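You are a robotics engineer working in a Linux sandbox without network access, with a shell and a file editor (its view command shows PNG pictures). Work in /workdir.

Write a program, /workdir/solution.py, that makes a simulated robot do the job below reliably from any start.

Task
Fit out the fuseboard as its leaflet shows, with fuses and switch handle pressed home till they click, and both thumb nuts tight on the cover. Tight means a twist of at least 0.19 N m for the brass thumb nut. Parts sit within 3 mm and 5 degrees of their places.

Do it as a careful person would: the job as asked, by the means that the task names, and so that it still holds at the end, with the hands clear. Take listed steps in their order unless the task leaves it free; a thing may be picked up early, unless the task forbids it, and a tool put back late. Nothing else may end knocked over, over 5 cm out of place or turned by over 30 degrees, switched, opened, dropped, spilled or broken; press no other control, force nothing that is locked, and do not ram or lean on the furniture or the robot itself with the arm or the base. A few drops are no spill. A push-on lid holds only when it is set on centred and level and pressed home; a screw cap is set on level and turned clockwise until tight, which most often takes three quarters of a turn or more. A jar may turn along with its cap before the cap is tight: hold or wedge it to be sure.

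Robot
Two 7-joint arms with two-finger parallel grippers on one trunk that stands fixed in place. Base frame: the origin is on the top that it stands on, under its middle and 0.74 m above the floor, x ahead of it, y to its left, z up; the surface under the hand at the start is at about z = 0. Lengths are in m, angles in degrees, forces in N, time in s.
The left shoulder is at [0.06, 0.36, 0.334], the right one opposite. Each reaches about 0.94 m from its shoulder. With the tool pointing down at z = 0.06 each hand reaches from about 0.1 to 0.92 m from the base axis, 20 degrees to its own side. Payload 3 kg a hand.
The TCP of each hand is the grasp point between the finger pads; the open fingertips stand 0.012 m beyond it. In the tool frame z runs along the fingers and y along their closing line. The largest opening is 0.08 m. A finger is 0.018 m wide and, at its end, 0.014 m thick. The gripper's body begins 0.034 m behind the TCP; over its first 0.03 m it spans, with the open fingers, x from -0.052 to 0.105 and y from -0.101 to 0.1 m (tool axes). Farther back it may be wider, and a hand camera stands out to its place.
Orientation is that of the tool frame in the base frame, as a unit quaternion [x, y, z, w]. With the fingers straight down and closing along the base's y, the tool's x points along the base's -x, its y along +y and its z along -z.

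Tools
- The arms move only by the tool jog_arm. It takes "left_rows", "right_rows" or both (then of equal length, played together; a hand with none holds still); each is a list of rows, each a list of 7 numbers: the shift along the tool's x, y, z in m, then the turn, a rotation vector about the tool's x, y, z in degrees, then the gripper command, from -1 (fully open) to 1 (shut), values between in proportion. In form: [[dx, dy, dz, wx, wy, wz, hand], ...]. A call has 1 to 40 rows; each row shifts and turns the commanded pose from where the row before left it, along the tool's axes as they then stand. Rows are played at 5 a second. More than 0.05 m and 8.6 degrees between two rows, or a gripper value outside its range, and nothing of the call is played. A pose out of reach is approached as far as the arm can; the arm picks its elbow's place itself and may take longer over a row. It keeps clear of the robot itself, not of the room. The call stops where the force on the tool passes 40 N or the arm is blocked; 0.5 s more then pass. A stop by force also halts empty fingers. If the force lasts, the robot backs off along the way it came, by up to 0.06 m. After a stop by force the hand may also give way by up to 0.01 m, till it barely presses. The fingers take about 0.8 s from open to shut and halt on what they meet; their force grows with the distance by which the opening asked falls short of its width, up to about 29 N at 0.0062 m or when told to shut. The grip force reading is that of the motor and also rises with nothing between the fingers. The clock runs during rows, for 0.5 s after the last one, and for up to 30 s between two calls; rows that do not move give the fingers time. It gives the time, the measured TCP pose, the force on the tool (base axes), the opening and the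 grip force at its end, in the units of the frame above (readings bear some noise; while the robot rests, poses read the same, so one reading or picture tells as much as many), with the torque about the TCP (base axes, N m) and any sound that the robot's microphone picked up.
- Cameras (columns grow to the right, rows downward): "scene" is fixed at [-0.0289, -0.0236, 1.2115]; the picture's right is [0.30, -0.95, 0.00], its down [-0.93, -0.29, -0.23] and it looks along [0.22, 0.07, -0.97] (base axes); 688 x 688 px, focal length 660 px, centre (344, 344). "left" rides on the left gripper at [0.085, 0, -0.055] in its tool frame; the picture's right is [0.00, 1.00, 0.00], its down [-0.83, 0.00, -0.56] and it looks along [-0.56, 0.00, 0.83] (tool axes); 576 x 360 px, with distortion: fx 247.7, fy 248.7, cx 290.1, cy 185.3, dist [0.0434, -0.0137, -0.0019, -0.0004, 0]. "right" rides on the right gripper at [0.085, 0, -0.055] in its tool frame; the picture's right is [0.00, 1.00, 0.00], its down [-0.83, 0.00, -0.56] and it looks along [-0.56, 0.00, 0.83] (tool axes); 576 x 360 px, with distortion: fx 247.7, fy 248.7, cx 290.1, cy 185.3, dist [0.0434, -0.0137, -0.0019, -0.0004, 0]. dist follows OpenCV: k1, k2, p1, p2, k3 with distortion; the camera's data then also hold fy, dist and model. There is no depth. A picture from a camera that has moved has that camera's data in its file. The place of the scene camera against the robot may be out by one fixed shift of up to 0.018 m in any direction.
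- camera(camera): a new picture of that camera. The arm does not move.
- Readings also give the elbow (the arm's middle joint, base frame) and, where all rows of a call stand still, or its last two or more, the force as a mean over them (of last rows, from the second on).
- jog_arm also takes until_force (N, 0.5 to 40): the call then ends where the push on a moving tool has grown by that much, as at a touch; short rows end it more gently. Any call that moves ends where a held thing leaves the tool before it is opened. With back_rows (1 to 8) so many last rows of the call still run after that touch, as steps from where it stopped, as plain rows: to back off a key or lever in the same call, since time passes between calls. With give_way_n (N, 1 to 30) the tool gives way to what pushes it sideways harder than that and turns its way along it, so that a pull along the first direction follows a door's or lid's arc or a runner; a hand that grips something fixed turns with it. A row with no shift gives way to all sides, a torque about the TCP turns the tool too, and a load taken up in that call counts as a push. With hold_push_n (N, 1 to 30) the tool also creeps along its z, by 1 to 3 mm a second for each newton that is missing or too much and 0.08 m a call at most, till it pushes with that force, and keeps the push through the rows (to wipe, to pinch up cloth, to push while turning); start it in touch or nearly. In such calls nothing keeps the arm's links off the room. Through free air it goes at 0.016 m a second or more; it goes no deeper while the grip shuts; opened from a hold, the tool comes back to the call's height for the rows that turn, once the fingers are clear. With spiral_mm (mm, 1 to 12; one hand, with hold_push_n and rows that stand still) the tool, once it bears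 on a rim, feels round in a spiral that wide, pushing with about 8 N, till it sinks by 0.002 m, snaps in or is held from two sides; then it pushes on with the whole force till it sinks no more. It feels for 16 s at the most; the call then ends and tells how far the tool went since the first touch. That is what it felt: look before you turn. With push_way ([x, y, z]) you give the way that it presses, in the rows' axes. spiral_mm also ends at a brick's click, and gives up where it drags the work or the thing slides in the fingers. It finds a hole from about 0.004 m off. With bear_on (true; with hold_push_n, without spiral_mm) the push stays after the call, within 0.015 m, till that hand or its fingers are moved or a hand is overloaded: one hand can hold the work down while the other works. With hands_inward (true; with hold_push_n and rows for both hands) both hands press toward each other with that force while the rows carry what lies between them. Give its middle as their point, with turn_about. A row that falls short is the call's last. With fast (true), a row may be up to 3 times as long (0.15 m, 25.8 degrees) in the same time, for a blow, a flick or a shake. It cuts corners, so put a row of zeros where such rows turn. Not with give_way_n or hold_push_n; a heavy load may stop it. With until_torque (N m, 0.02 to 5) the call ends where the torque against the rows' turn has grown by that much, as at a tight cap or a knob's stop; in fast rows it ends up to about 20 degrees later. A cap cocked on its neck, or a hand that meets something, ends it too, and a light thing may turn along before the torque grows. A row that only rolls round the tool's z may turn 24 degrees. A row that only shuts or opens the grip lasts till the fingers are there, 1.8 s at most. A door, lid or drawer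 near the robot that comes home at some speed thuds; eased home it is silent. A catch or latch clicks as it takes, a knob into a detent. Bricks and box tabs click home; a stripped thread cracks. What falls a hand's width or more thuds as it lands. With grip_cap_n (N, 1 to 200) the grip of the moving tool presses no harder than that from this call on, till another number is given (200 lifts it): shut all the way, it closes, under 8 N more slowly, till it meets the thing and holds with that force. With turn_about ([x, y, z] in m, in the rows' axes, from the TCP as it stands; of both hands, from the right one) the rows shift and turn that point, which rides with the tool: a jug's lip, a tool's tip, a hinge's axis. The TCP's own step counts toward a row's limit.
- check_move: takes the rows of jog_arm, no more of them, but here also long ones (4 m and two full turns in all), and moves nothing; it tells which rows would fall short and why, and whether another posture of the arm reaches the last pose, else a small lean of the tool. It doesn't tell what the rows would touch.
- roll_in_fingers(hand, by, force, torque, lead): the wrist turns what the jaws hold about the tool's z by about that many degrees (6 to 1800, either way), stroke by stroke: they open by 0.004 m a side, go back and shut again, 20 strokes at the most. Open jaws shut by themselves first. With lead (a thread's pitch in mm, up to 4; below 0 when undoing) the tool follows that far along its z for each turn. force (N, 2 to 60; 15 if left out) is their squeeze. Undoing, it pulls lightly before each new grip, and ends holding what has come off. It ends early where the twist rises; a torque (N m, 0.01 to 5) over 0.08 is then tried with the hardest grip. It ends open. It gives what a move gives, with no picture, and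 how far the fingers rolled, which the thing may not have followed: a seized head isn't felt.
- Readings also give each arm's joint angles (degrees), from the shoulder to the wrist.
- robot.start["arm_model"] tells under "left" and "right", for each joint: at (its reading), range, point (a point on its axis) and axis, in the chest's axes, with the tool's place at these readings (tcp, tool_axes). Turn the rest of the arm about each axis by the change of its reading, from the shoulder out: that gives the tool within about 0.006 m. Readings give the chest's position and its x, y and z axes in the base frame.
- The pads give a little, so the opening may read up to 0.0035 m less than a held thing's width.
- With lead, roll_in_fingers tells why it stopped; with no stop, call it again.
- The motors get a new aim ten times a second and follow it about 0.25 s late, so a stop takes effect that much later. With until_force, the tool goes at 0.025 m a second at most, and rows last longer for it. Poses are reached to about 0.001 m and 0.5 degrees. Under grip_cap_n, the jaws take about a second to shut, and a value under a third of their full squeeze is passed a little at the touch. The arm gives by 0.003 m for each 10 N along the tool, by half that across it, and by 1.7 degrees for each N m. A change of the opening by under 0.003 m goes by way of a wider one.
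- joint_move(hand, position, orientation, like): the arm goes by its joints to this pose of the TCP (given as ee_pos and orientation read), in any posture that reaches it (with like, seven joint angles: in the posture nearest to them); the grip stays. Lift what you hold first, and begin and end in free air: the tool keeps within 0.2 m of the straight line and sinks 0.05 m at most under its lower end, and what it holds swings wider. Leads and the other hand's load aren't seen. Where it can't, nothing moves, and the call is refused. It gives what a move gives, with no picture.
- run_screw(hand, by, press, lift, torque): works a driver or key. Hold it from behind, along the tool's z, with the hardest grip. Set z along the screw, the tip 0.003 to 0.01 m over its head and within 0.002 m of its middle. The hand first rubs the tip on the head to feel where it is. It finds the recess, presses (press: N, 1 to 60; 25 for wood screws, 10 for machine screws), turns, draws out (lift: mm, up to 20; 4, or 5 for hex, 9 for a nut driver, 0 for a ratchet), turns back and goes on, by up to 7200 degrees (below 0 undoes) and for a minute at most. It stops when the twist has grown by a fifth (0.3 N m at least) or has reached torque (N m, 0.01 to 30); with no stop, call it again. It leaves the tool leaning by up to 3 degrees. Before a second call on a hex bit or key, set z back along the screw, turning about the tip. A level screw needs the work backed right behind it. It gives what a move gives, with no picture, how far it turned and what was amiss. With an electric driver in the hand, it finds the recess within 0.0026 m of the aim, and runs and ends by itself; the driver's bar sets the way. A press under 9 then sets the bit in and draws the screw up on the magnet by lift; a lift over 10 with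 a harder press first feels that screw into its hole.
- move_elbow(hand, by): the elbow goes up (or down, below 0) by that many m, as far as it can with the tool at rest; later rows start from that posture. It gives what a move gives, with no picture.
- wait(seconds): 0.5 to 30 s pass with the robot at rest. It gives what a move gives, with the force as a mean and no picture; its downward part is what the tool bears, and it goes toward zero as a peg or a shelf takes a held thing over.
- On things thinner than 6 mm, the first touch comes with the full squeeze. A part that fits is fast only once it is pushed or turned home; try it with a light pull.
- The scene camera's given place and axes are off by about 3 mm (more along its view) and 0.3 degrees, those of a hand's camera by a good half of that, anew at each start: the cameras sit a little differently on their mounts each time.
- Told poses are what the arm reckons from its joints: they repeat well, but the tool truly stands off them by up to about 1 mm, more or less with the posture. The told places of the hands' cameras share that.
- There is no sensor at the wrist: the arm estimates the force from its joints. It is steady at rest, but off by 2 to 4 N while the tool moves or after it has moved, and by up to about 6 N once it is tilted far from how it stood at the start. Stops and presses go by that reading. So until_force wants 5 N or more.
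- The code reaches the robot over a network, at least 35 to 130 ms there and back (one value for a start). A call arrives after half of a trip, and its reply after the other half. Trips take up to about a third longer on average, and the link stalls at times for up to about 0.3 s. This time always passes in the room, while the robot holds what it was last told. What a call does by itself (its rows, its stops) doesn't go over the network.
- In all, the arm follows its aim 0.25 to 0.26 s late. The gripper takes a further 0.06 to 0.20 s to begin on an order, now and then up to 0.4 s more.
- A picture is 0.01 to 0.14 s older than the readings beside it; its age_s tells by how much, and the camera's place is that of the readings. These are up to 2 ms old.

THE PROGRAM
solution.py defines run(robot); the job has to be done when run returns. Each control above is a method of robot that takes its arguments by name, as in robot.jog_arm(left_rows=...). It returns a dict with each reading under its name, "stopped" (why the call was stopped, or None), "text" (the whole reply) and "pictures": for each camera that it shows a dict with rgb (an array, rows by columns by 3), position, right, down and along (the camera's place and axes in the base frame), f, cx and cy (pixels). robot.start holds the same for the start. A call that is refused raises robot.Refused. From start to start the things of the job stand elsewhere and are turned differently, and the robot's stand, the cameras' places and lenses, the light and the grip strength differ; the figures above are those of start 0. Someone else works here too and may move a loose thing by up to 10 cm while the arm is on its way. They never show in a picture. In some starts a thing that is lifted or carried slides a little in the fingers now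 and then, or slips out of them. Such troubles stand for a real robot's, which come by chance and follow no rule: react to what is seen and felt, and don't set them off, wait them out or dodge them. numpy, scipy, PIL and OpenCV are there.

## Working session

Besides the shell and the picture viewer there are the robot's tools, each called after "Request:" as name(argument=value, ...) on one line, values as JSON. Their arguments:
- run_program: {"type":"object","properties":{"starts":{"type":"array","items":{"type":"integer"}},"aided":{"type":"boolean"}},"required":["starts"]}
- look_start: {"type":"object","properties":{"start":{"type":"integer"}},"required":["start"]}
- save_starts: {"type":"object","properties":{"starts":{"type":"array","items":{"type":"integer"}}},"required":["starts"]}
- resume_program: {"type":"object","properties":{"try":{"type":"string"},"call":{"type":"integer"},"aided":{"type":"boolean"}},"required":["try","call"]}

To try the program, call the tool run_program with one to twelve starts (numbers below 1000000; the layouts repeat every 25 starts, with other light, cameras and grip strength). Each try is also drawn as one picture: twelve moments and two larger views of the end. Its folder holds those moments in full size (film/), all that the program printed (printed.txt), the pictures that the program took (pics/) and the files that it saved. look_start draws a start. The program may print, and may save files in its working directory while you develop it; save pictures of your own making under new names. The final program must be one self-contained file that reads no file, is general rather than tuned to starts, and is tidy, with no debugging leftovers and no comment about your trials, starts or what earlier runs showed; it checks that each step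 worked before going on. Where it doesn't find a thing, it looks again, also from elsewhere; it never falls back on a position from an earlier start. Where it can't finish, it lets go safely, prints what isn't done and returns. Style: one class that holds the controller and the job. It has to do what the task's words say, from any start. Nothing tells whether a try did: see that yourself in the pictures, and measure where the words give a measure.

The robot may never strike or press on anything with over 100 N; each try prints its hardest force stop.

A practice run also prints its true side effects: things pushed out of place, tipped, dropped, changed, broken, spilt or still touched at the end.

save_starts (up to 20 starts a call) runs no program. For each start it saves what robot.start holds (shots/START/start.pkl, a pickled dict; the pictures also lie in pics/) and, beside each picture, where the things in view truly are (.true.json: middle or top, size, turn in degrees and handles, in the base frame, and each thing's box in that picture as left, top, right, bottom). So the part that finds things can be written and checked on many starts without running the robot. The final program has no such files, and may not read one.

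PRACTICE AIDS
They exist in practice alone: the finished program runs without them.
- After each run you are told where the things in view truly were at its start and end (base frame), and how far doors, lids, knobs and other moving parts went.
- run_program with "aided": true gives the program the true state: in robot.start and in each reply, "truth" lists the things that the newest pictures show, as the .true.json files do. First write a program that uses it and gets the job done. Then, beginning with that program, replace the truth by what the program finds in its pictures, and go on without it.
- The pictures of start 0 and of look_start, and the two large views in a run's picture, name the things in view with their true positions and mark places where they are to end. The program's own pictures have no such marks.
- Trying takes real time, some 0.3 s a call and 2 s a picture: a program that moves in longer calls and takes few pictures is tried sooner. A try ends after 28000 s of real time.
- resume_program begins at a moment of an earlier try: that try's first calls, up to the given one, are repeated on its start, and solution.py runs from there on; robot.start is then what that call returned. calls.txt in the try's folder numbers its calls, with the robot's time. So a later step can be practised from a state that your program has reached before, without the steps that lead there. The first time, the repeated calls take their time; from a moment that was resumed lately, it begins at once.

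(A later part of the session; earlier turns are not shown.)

View /workdir/tmp/a.png

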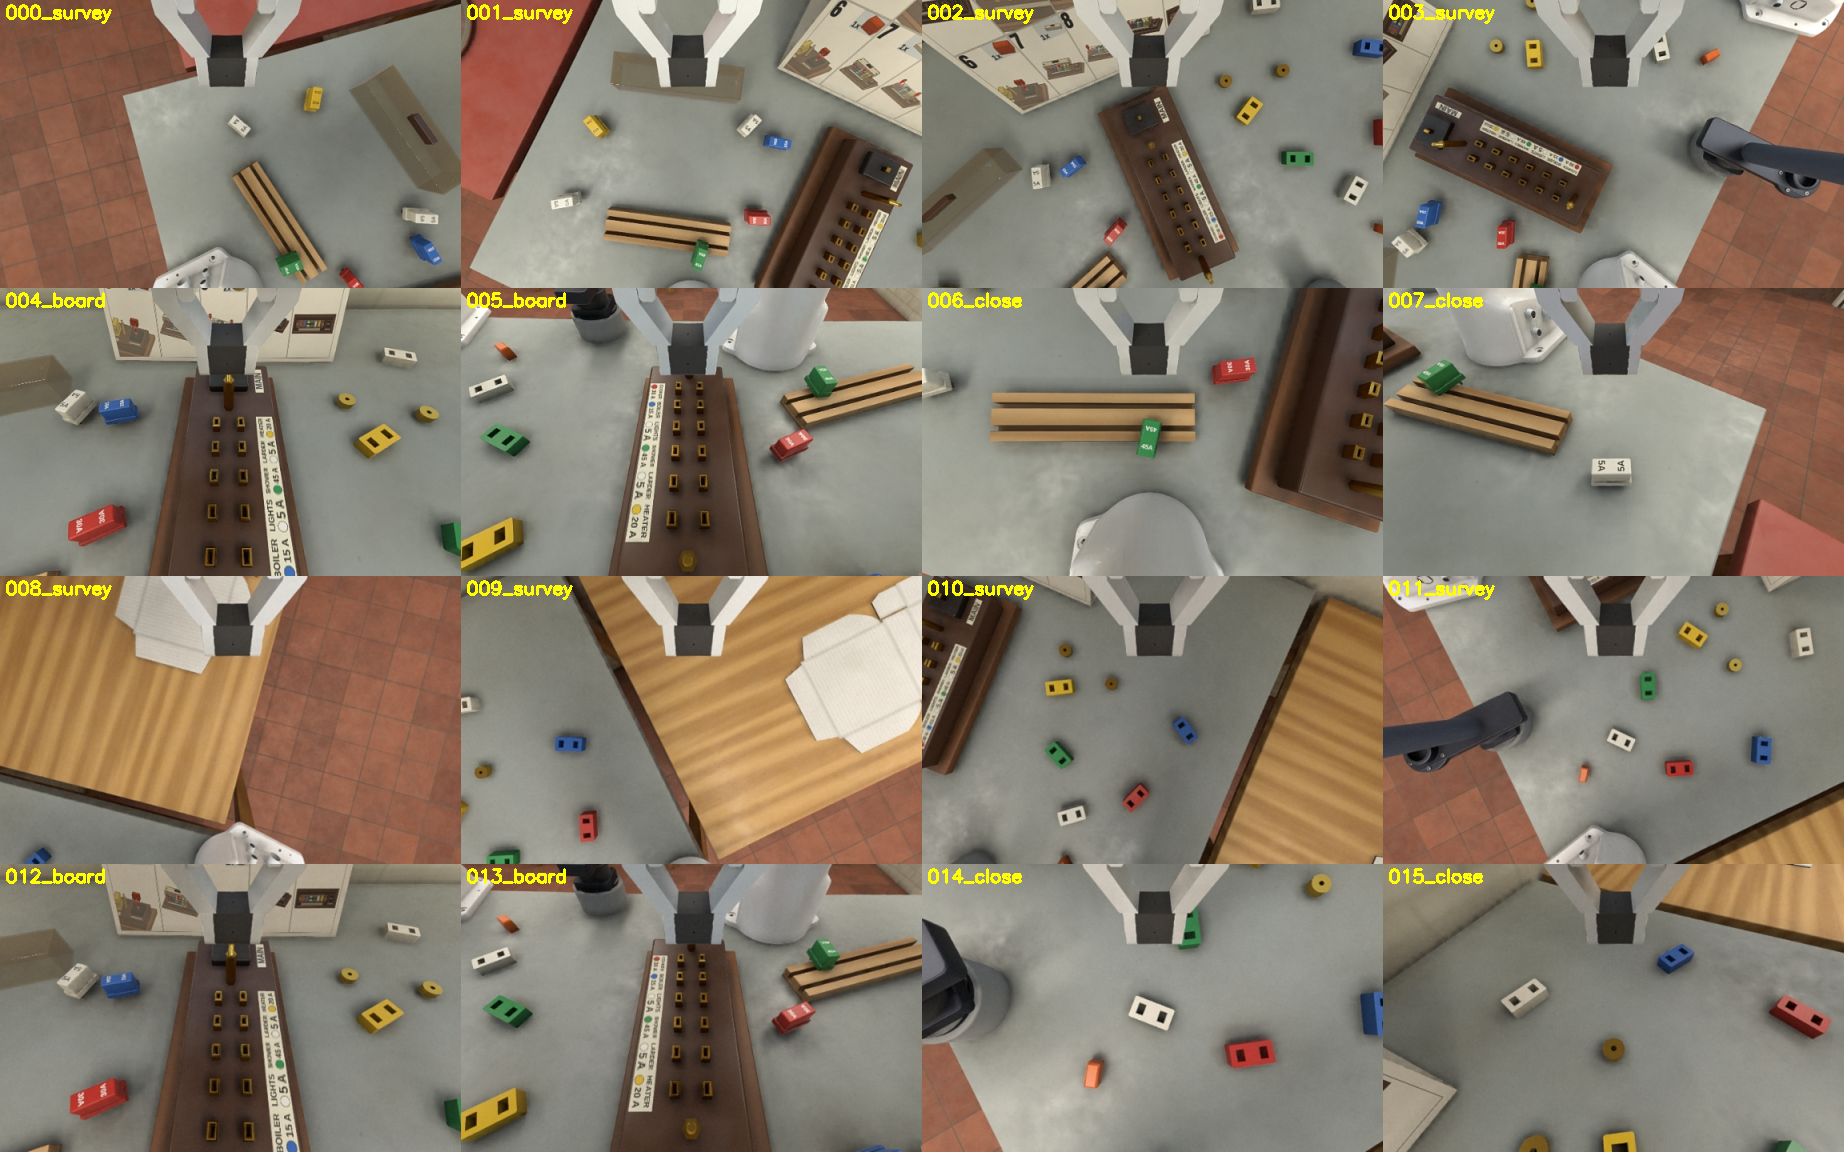

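Request:
run_program(starts=[3,7,8,9,10,11,12,13,14,15], aided=true)

```text
start 3: the program ran to its end; ended at 63 s after 38 calls; force stops 0; side effects: none; picture: runs/011_start3/film.png
truly, at the start (base frame, m): spare fuseboard middle [0.283, -0.01, 0.06], turned -113.0 degrees; red fuse shield middle [0.34, -0.447, 0.008], turned -19.0 degrees; blue fuse shield middle [0.291, -0.263, 0.008], turned 106.0 degrees; white fuse shield middle [0.469, -0.452, 0.008], turned -118.0 degrees; green fuse shield middle [0.207, -0.308, 0.008], turned -52.0 degrees; white fuse shield middle [0.385, -0.29, 0.008], turned -85.0 degrees; yellow fuse shield middle [0.484, -0.345, 0.008], turned -94.0 degrees; clear fuse cover middle [0.378, 0.33, 0.033], turned -88.0 degrees; red fuse carrier middle [0.498, 0.154, 0.02], turned -110.0 degrees; blue fuse carrier middle [0.199, 0.319, 0.02], turned -155.0 degrees; white fuse carrier middle [0.51, 0.447, 0.02], turned 127.0 degrees; green fuse carrier middle [0.382, 0.533, 0.02], turned -162.0 degrees; white fuse carrier middle [0.468, 0.092, 0.02], turned -110.0 degrees; yellow fuse carrier middle [0.177, 0.239, 0.02], turned -88.0 degrees; main switch handle middle [0.382, -0.385, 0.012], turned 52.0 degrees; brass thumb nut middle [0.464, -0.068, 0.007], turned -144.0 degrees
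truly, at the end (base frame, m): spare fuseboard middle [0.283, -0.01, 0.06], turned -113.0 degrees; clear fuse cover middle [0.378, 0.33, 0.033], turned -88.0 degrees; red fuse carrier middle [0.498, 0.154, 0.02], turned -110.0 degrees; blue fuse carrier middle [0.199, 0.319, 0.02], turned -155.0 degrees; white fuse carrier middle [0.51, 0.447, 0.02], turned 127.0 degrees; green fuse carrier middle [0.382, 0.533, 0.02], turned -162.0 degrees; white fuse carrier middle [0.468, 0.092, 0.02], turned -110.0 degrees; yellow fuse carrier middle [0.177, 0.239, 0.02], turned -88.0 degrees; brass thumb nut middle [0.471, -0.022, 0.007], turned 90.0 degrees

start 7: the program ran to its end; ended at 64 s after 37 calls; force stops 0; side effects: none; picture: runs/011_start7/film.png
truly, at the start (base frame, m): spare fuseboard middle [0.333, 0.011, 0.06], turned -92.0 degrees; red fuse shield middle [0.365, -0.353, 0.008], turned -145.0 degrees; blue fuse shield middle [0.252, -0.248, 0.008], turned 159.0 degrees; white fuse shield middle [0.461, -0.396, 0.008], turned 172.0 degrees; green fuse shield middle [0.429, -0.259, 0.008], turned 132.0 degrees; yellow fuse shield middle [0.365, -0.269, 0.008], turned -16.0 degrees; clear fuse cover middle [0.397, 0.35, 0.033], turned -91.0 degrees; red fuse carrier middle [0.199, 0.244, 0.02], turned -72.0 degrees; blue fuse carrier middle [0.176, -0.011, 0.02], turned 76.0 degrees; white fuse carrier middle [0.191, 0.356, 0.02], turned 10.0 degrees; green fuse carrier middle [0.492, 0.206, 0.02], turned -81.0 degrees; white fuse carrier middle [0.571, 0.246, 0.02], turned -13.0 degrees; yellow fuse carrier middle [0.164, 0.137, 0.02], turned -142.0 degrees; main switch handle middle [0.503, -0.066, 0.012], turned 168.0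 degrees; brass thumb nut middle [0.258, -0.335, 0.007], turned -123.0 degrees; brass thumb nut middle [0.442, -0.135, 0.007], turned 91.0 degrees
truly, at the end (base frame, m): spare fuseboard middle [0.333, 0.011, 0.06], turned -92.0 degrees; red fuse shield middle [0.365, -0.353, 0.008], turned -145.0 degrees; blue fuse shield middle [0.252, -0.248, 0.008], turned 159.0 degrees; white fuse shield middle [0.461, -0.396, 0.008], turned 172.0 degrees; green fuse shield middle [0.429, -0.259, 0.008], turned 132.0 degrees; white fuse shield middle [0.098, -0.083, 0.008], turned -112.0 degrees; yellow fuse shield middle [0.365, -0.269, 0.008], turned -16.0 degrees; clear fuse cover middle [0.397, 0.35, 0.033], turned -91.0 degrees; red fuse carrier middle [0.199, 0.244, 0.02], turned -72.0 degrees; blue fuse carrier middle [0.176, -0.011, 0.02], turned 76.0 degrees; white fuse carrier middle [0.191, 0.356, 0.02], turned 10.0 degrees; green fuse carrier middle [0.492, 0.206, 0.02], turned -81.0 degrees; white fuse carrier middle [0.571, 0.246, 0.02], turned -13.0 degrees; yellow fuse carrier middle [0.164, 0.137, 0.02], turned -142.0 degrees; main switch handle middle [0.503, -0.066, 0.012], turned 168.0 degrees; brass thumb nut middle [0.258, -0.335, 0.007], turned -123.0 degrees

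start 8: the program ran to its end; ended at 66 s after 38 calls; force stops 0; side effects: none; picture: runs/011_start8/film.png
truly, at the start (base frame, m): spare fuseboard middle [0.333, 0.148, 0.06], turned -87.0 degrees; red fuse shield middle [0.539, -0.211, 0.008], turned 177.0 degrees; blue fuse shield middle [0.537, -0.005, 0.008], turned -52.0 degrees; white fuse shield middle [0.34, -0.152, 0.008], turned 176.0 degrees; green fuse shield middle [0.417, -0.165, 0.008], turned -127.0 degrees; white fuse shield middle [0.154, 0.098, 0.008], turned 136.0 degrees; yellow fuse shield middle [0.491, -0.346, 0.008], turned 40.0 degrees; clear fuse cover middle [0.514, 0.418, 0.033], turned 176.0 degrees; red fuse carrier middle [0.118, 0.48, 0.02], turned -160.0 degrees; blue fuse carrier middle [0.512, 0.277, 0.02], turned -152.0 degrees; white fuse carrier middle [0.393, 0.524, 0.02], turned -158.0 degrees; green fuse carrier middle [0.078, 0.562, 0.02], turned -142.0 degrees; white fuse carrier middle [0.496, 0.518, 0.02], turned 44.0 degrees; yellow fuse carrier middle [0.173, 0.432, 0.02], turned -163.0 degrees; main switch handle middle [0.518, 0.098, 0.012], turned 35.0 degrees; brass thumb nut middle [0.181, -0.041, 0.007], turned -60.0 degrees
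truly, at the end (base frame, m): spare fuseboard middle [0.333, 0.148, 0.06], turned -87.0 degrees; red fuse shield middle [0.539, -0.211, 0.008], turned 177.0 degrees; blue fuse shield middle [0.537, -0.005, 0.008], turned -52.0 degrees; white fuse shield middle [0.34, -0.152, 0.008], turned 176.0 degrees; green fuse shield middle [0.417, -0.165, 0.008], turned -127.0 degrees; white fuse shield middle [0.154, 0.098, 0.008], turned 136.0 degrees; yellow fuse shield middle [0.491, -0.346, 0.008], turned 40.0 degrees; clear fuse cover middle [0.514, 0.418, 0.033], turned 176.0 degrees; red fuse carrier middle [0.118, 0.48, 0.02], turned -160.0 degrees; blue fuse carrier middle [0.512, 0.277, 0.02], turned -152.0 degrees; white fuse carrier middle [0.393, 0.524, 0.02], turned -158.0 degrees; green fuse carrier middle [0.078, 0.562, 0.02], turned -142.0 degrees; white fuse carrier middle [0.496, 0.518, 0.02], turned 44.0 degrees; yellow fuse carrier middle [0.173, 0.432, 0.02], turned -163.0 degrees; main switch handle middle [0.518, 0.098, 0.012], turned 35.0 degrees; brass thumb nut middle [0.181, -0.041, 0.007], turned -60.0 degrees

start 9: the program crashed; ended at 23 s after 15 calls; force stops 0; side effects: none; picture: runs/011_start9/film.png
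truly, at the start (base frame, m): spare fuseboard middle [0.309, 0.183, 0.06], turned -96.0 degrees; red fuse shield middle [0.606, -0.072, 0.008], turned -92.0 degrees; blue fuse shield middle [0.462, -0.068, 0.008], turned 0.0 degrees; white fuse shield middle [0.613, -0.144, 0.008], turned 68.0 degrees; white fuse shield middle [0.493, 0.21, 0.008], turned 4.0 degrees; yellow fuse shield middle [0.116, -0.066, 0.008], turned 30.0 degrees; clear fuse cover middle [0.403, 0.565, 0.033], turned -89.0 degrees; red fuse carrier middle [0.261, 0.429, 0.011], turned -140.0 degrees; blue fuse carrier middle [0.598, 0.513, 0.02], turned -54.0 degrees; white fuse carrier middle [0.099, 0.618, 0.02], turned -39.0 degrees; green fuse carrier middle [0.16, 0.741, 0.02], turned 53.0 degrees; white fuse carrier middle [0.235, 0.578, 0.02], turned 59.0 degrees; yellow fuse carrier middle [0.506, 0.366, 0.02], turned 113.0 degrees; main switch handle middle [0.456, 0.027, 0.012], turned -25.0 degrees; brass thumb nut middle [0.501, 0.077, 0.007], turned 138.0 degrees; fuseboard leaflet middle [0.688, 0.189, 0.133], turned -88.0 degrees
truly, at the end (base frame, m): spare fuseboard middle [0.309, 0.183, 0.06], turned -96.0 degrees; red fuse shield middle [0.606, -0.072, 0.008], turned -92.0 degrees; blue fuse shield middle [0.462, -0.068, 0.008], turned 0.0 degrees; white fuse shield middle [0.613, -0.144, 0.008], turned 68.0 degrees; white fuse shield middle [0.493, 0.21, 0.008], turned 4.0 degrees; yellow fuse shield middle [0.116, -0.066, 0.008], turned 30.0 degrees; clear fuse cover middle [0.403, 0.565, 0.033], turned -89.0 degrees; red fuse carrier middle [0.261, 0.429, 0.011], turned -140.0 degrees; blue fuse carrier middle [0.598, 0.513, 0.02], turned -54.0 degrees; white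 fuse carrier middle [0.099, 0.618, 0.02], turned -39.0 degrees; green fuse carrier middle [0.16, 0.741, 0.02], turned 53.0 degrees; white fuse carrier middle [0.235, 0.578, 0.02], turned 59.0 degrees; yellow fuse carrier middle [0.506, 0.366, 0.02], turned 113.0 degrees; main switch handle middle [0.456, 0.027, 0.012], turned -25.0 degrees; brass thumb nut middle [0.501, 0.077, 0.007], turned 138.0 degrees; fuseboard leaflet middle [0.688, 0.189, 0.133], turned -88.0 degrees
truly, parts that move: white pizza box lid flap turns from 90 (shut) to 0 (open) degrees: 0 at the start, 0 to 0 on the way, 0 at the end
Traceback (most recent call last):
  File "solution.py", line 317, in run
    mine=[t for t in f.truth if max(t['size'])<.07 and t['centre'][1]*s>0 and t['centre'][0]<.53]
                                    ~^^^^^^^^
KeyError: 'size'

start 10: the program ran to its end; ended at 57 s after 36 calls; force stops 0; side effects: none; picture: runs/011_start10/film.png
truly, at the start (base frame, m): spare fuseboard middle [0.385, 0.092, 0.06], turned -8.0 degrees; red fuse shield middle [0.408, -0.207, 0.008], turned 114.0 degrees; blue fuse shield middle [0.452, -0.265, 0.008], turned 101.0 degrees; white fuse shield middle [0.317, -0.24, 0.008], turned -46.0 degrees; green fuse shield middle [0.313, -0.086, 0.008], turned 4.0 degrees; white fuse shield middle [0.56, -0.271, 0.008], turned -122.0 degrees; yellow fuse shield middle [0.401, -0.322, 0.008], turned -96.0 degrees; clear fuse cover middle [0.386, 0.451, 0.033], turned -91.0 degrees; red fuse carrier middle [0.217, 0.651, 0.02], turned -166.0 degrees; blue fuse carrier middle [0.109, 0.205, 0.02], turned -84.0 degrees; white fuse carrier middle [0.561, 0.425, 0.02], turned -22.0 degrees; green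 fuse carrier middle [0.456, 0.239, 0.02], turned -6.0 degrees; white fuse carrier middle [0.492, 0.338, 0.02], turned 106.0 degrees; yellow fuse carrier middle [0.188, 0.509, 0.02], turned -113.0 degrees; main switch handle middle [0.165, -0.067, 0.012], turned -73.0 degrees; brass thumb nut middle [0.257, -0.276, 0.007], turned -153.0 degrees
truly, at the end (base frame, m): spare fuseboard middle [0.385, 0.092, 0.06], turned -8.0 degrees; red fuse shield middle [0.408, -0.207, 0.008], turned 114.0 degrees; blue fuse shield middle [0.452, -0.265, 0.008], turned 101.0 degrees; white fuse shield middle [0.317, -0.24, 0.008], turned -46.0 degrees; green fuse shield middle [0.313, -0.086, 0.008], turned 4.0 degrees; white fuse shield middle [0.56, -0.271, 0.008], turned -122.0 degrees; yellow fuse shield middle [0.401, -0.322, 0.008], turned -96.0 degrees; clear fuse cover middle [0.386, 0.451, 0.033], turned -91.0 degrees; red fuse carrier middle [0.217, 0.651, 0.02], turned -166.0 degrees; blue fuse carrier middle [0.109, 0.205, 0.02], turned -84.0 degrees; white fuse carrier middle [0.561, 0.425, 0.02], turned -22.0 degrees; green fuse carrier middle [0.456, 0.239, 0.02], turned -6.0 degrees; white fuse carrier middle [0.492, 0.338, 0.02], turned 106.0 degrees; yellow fuse carrier middle [0.188, 0.509, 0.02], turned -113.0 degrees; main switch handle middle [0.165, -0.067, 0.012], turned -73.0 degrees; brass thumb nut middle [0.47, -0.044, 0.007], turned 1.0 degrees

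start 11: the program ran to its end; ended at 67 s after 39 calls; force stops 0; side effects: none; picture: runs/011_start11/film.png
truly, at the start (base frame, m): spare fuseboard middle [0.331, -0.125, 0.06], turned -91.0 degrees; red fuse shield middle [0.437, -0.42, 0.008], turned -15.0 degrees; blue fuse shield middle [0.23, -0.571, 0.008], turned 155.0 degrees; white fuse shield middle [0.126, -0.113, 0.008], turned 85.0 degrees; green fuse shield middle [0.558, -0.42, 0.008], turned 78.0 degrees; white fuse shield middle [0.511, -0.095, 0.008], turned 139.0 degrees; yellow fuse shield middle [0.438, -0.613, 0.008], turned -41.0 degrees; clear fuse cover middle [0.459, 0.217, 0.033], turned -93.0 degrees; white fuse carrier middle [0.161, -0.031, 0.02], turned 143.0 degrees; green fuse carrier middle [0.274, 0.133, 0.028], turned 82.0 degrees; white fuse carrier middle [0.133, 0.2, 0.02], turned -138.0 degrees; yellow fuse carrier middle [0.195, 0.307, 0.02], turned -99.0 degrees; main switch handle middle [0.486, -0.243, 0.012], turned -6.0 degrees; brass thumb nut middle [0.443, -0.199, 0.007], turned 133.0 degrees; brass thumb nut middle [0.449, -0.293, 0.007], turned 162.0 degrees; fuseboard leaflet middle [0.694, -0.1, 0.133], turned -90.0 degrees
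truly, at the end (base frame, m): spare fuseboard middle [0.331, -0.125, 0.06], turned -91.0 degrees; red fuse shield middle [0.437, -0.42, 0.008], turned -15.0 degrees; white fuse shield middle [0.126, -0.113, 0.008], turned 85.0 degrees; green fuse shield middle [0.558, -0.42, 0.008], turned 78.0 degrees; white fuse shield middle [0.511, -0.095, 0.008], turned 139.0 degrees; yellow fuse shield middle [0.438, -0.613, 0.008], turned -41.0 degrees; clear fuse cover middle [0.459, 0.217, 0.033], turned -93.0 degrees; blue fuse carrier middle [0.425, 0.418, 0.02], turned -153.0 degrees; white fuse carrier middle [0.161, -0.031, 0.02], turned 143.0 degrees; green fuse carrier middle [0.274, 0.133, 0.028], turned 82.0 degrees; white fuse carrier middle [0.133, 0.2, 0.02], turned -138.0 degrees; yellow fuse carrier middle [0.195, 0.307, 0.02], turned -99.0 degrees; main switch handle middle [0.486, -0.243, 0.012], turned -6.0 degrees; brass thumb nut middle [0.443, -0.199, 0.007], turned 133.0 degrees; brass thumb nut middle [0.449, -0.293, 0.007], turned 162.0 degrees

start 12: the program ran to its end; ended at 67 s after 37 calls; force stops 0; side effects: none; picture: runs/011_start12/film.png
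truly, at the start (base frame, m): spare fuseboard middle [0.3, -0.018, 0.06], turned -87.0 degrees; red fuse shield middle [0.504, -0.226, 0.008], turned -109.0 degrees; blue fuse shield middle [0.477, -0.085, 0.008], turned 38.0 degrees; white fuse shield middle [0.138, -0.167, 0.008], turned -40.0 degrees; green fuse shield middle [0.623, -0.334, 0.008], turned -142.0 degrees; white fuse shield middle [0.338, -0.263, 0.008], turned 43.0 degrees; yellow fuse shield middle [0.547, -0.461, 0.008], turned 85.0 degrees; clear fuse cover middle [0.387, 0.32, 0.033], turned -93.0 degrees; red fuse carrier middle [0.43, 0.496, 0.02], turned 21.0 degrees; blue fuse carrier middle [0.219, 0.302, 0.02], turned 86.0 degrees; white fuse carrier middle [0.546, 0.061, 0.02], turned -3.0 degrees; green fuse carrier middle [0.158, 0.14, 0.02], turned -163.0 degrees; white fuse carrier middle [0.456, 0.123, 0.02], turned 79.0 degrees; yellow fuse carrier middle [0.334, 0.512, 0.02], turned -148.0 degrees; main switch handle middle [0.385, -0.403, 0.012], turned -4.0 degrees; brass thumb nut middle [0.535, -0.066, 0.007], turned 17.0 degrees
truly, at the end (base frame, m): spare fuseboard middle [0.3, -0.018, 0.06], turned -87.0 degrees; red fuse shield middle [0.504, -0.226, 0.008], turned -109.0 degrees; blue fuse shield middle [0.477, -0.085, 0.008], turned 38.0 degrees; white fuse shield middle [0.138, -0.167, 0.008], turned -40.0 degrees; green fuse shield middle [0.623, -0.334, 0.008], turned -142.0 degrees; white fuse shield middle [0.338, -0.263, 0.008], turned 43.0 degrees; yellow fuse shield middle [0.547, -0.461, 0.008], turned 85.0 degrees; clear fuse cover middle [0.387, 0.32, 0.033], turned -93.0 degrees; red fuse carrier middle [0.43, 0.496, 0.02], turned 21.0 degrees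; blue fuse carrier middle [0.219, 0.302, 0.02], turned 86.0 degrees; white fuse carrier middle [0.546, 0.061, 0.02], turned -3.0 degrees; green fuse carrier middle [0.158, 0.14, 0.02], turned -163.0 degrees; white fuse carrier middle [0.456, 0.123, 0.02], turned 79.0 degrees; yellow fuse carrier middle [0.334, 0.512, 0.02], turned -148.0 degrees; main switch handle middle [0.385, -0.403, 0.012], turned -4.0 degrees; brass thumb nut middle [0.535, -0.066, 0.007], turned 17.0 degrees

start 13: the program ran to its end; ended at 66 s after 38 calls; force stops 0; side effects: none; picture: runs/011_start13/film.png
truly, at the start (base frame, m): spare fuseboard middle [0.27, -0.059, 0.06], turned -92.0 degrees; red fuse shield middle [0.564, -0.351, 0.008], turned 145.0 degrees; blue fuse shield middle [0.232, -0.32, 0.008], turned -161.0 degrees; white fuse shield middle [0.245, -0.499, 0.008], turned -66.0 degrees; green fuse shield middle [0.403, -0.415, 0.008], turned -58.0 degrees; white fuse shield middle [0.439, -0.123, 0.008], turned -148.0 degrees; yellow fuse shield middle [0.445, -0.26, 0.008], turned 80.0 degrees; clear fuse cover middle [0.446, 0.267, 0.033], turned 103.0 degrees; red fuse carrier middle [0.444, -0.02, 0.02], turned 10.0 degrees; blue fuse carrier middle [0.122, 0.138, 0.02], turned 13.0 degrees; yellow fuse carrier middle [0.212, 0.456, 0.02], turned 156.0 degrees; main switch handle middle [0.35, -0.301, 0.012], turned -176.0 degrees; brass thumb nut middle [0.303, -0.325, 0.007], turned 84.0 degrees; brass thumb nut middle [0.254, -0.432, 0.007], turned -144.0 degrees; fuseboard leaflet middle [0.618, -0.029, 0.133], turned -90.0 degrees
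truly, at the end (base frame, m): spare fuseboard middle [0.27, -0.059, 0.06], turned -92.0 degrees; red fuse shield middle [0.564, -0.351, 0.008], turned 145.0 degrees; blue fuse shield middle [0.232, -0.32, 0.008], turned -161.0 degrees; white fuse shield middle [0.245, -0.499, 0.008], turned -66.0 degrees; green fuse shield middle [0.403, -0.415, 0.008], turned -58.0 degrees; white fuse shield middle [0.439, -0.123, 0.008], turned -148.0 degrees; yellow fuse shield middle [0.445, -0.26, 0.008], turned 80.0 degrees; clear fuse cover middle [0.446, 0.267, 0.033], turned 103.0 degrees; red fuse carrier middle [0.444, -0.02, 0.02], turned 10.0 degrees; blue fuse carrier middle [0.122, 0.138, 0.02], turned 13.0 degrees; white fuse carrier middle [0.366, 0.463, 0.02], turned -14.0 degrees; white fuse carrier middle [0.056, 0.197, 0.02], turned 154.0 degrees; yellow fuse carrier middle [0.212, 0.456, 0.02], turned 156.0 degrees; main switch handle middle [0.35, -0.301, 0.012], turned -176.0 degrees; brass thumb nut middle [0.303, -0.325, 0.007], turned 84.0 degrees; brass thumb nut middle [0.254, -0.432, 0.007], turned -144.0 degrees

start 14: the program ran to its end; ended at 57 s after 37 calls; force stops 0; side effects: none; picture: runs/011_start14/film.png
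truly, at the start (base frame, m): spare fuseboard middle [0.284, -0.011, 0.06], turned 1.0 degrees; red fuse shield middle [0.182, -0.215, 0.008], turned 109.0 degrees; blue fuse shield middle [0.498, -0.428, 0.008], turned -128.0 degrees; white fuse shield middle [0.319, -0.422, 0.008], turned -7.0 degrees; green fuse shield middle [0.376, -0.128, 0.008], turned -87.0 degrees; white fuse shield middle [0.31, -0.288, 0.008], turned 73.0 degrees; yellow fuse shield middle [0.258, -0.452, 0.008], turned -119.0 degrees; clear fuse cover middle [0.362, 0.266, 0.033], turned -90.0 degrees; red fuse carrier middle [0.51, 0.117, 0.02], turned 137.0 degrees; blue fuse carrier middle [0.292, -0.209, 0.02], turned 55.0 degrees; white fuse carrier middle [0.45, 0.331, 0.02], turned -139.0 degrees; green fuse carrier middle [0.482, 0.443, 0.02], turned -97.0 degrees; white fuse carrier middle [0.353, 0.432, 0.02], turned 83.0 degrees; main switch handle middle [0.472, -0.183, 0.012], turned -93.0 degrees; brass thumb nut middle [0.34, -0.346, 0.007], turned -153.0 degrees; brass thumb nut middle [0.441, -0.32, 0.007], turned -21.0 degrees
truly, at the end (base frame, m): spare fuseboard middle [0.284, -0.011, 0.06], turned 1.0 degrees; red fuse shield middle [0.182, -0.215, 0.008], turned 109.0 degrees; blue fuse shield middle [0.498, -0.428, 0.008], turned -128.0 degrees; white fuse shield middle [0.319, -0.422, 0.008], turned -7.0 degrees; green fuse shield middle [0.376, -0.128, 0.008], turned -87.0 degrees; white fuse shield middle [0.31, -0.288, 0.008], turned 73.0 degrees; yellow fuse shield middle [0.258, -0.452, 0.008], turned -119.0 degrees; clear fuse cover middle [0.362, 0.266, 0.033], turned -90.0 degrees; red fuse carrier middle [0.51, 0.117, 0.02], turned 137.0 degrees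; blue fuse carrier middle [0.292, -0.209, 0.02], turned 55.0 degrees; white fuse carrier middle [0.45, 0.331, 0.02], turned -139.0 degrees; green fuse carrier middle [0.482, 0.443, 0.02], turned -97.0 degrees; white fuse carrier middle [0.353, 0.432, 0.02], turned 83.0 degrees; main switch handle middle [0.472, -0.183, 0.012], turned -93.0 degrees; brass thumb nut middle [0.34, -0.346, 0.007], turned -153.0 degrees; brass thumb nut middle [0.441, -0.32, 0.007], turned -21.0 degrees

start 15: the program ran to its end; ended at 60 s after 37 calls; force stops 0; side effects: none; picture: runs/011_start15/film.png
truly, at the start (base frame, m): spare fuseboard middle [0.36, -0.101, 0.06], turned -88.0 degrees; blue fuse shield middle [0.424, -0.549, 0.008], turned -97.0 degrees; white fuse shield middle [0.462, -0.358, 0.008], turned 110.0 degrees; green fuse shield middle [0.245, -0.313, 0.008], turned -93.0 degrees; white fuse shield middle [0.562, -0.371, 0.008], turned -55.0 degrees; yellow fuse shield middle [0.513, -0.284, 0.008], turned -102.0 degrees; clear fuse cover middle [0.508, 0.282, 0.033], turned 8.0 degrees; red fuse carrier middle [0.193, 0.145, 0.02], turned -146.0 degrees; blue fuse carrier middle [0.514, -0.126, 0.02], turned -179.0 degrees; white fuse carrier middle [0.22, 0.316, 0.02], turned 24.0 degrees; green fuse carrier middle [0.444, 0.131, 0.02], turned 27.0 degrees; white fuse carrier middle [0.416, 0.396, 0.02], turned -1.0 degrees; brass thumb nut middle [0.434, -0.425, 0.007], turned 97.0 degrees; brass thumb nut middle [0.458, -0.474, 0.007], turned -145.0 degrees; fuseboard leaflet middle [0.687, -0.105, 0.133], turned -92.0 degrees
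truly, at the end (base frame, m): spare fuseboard middle [0.36, -0.101, 0.06], turned -88.0 degrees; blue fuse shield middle [0.424, -0.549, 0.008], turned -97.0 degrees; clear fuse cover middle [0.508, 0.282, 0.033], turned 8.0 degrees; red fuse carrier middle [0.193, 0.145, 0.02], turned -146.0 degrees; white fuse carrier middle [0.22, 0.316, 0.02], turned 24.0 degrees; white fuse carrier middle [0.416, 0.396, 0.02], turned -1.0 degrees
```

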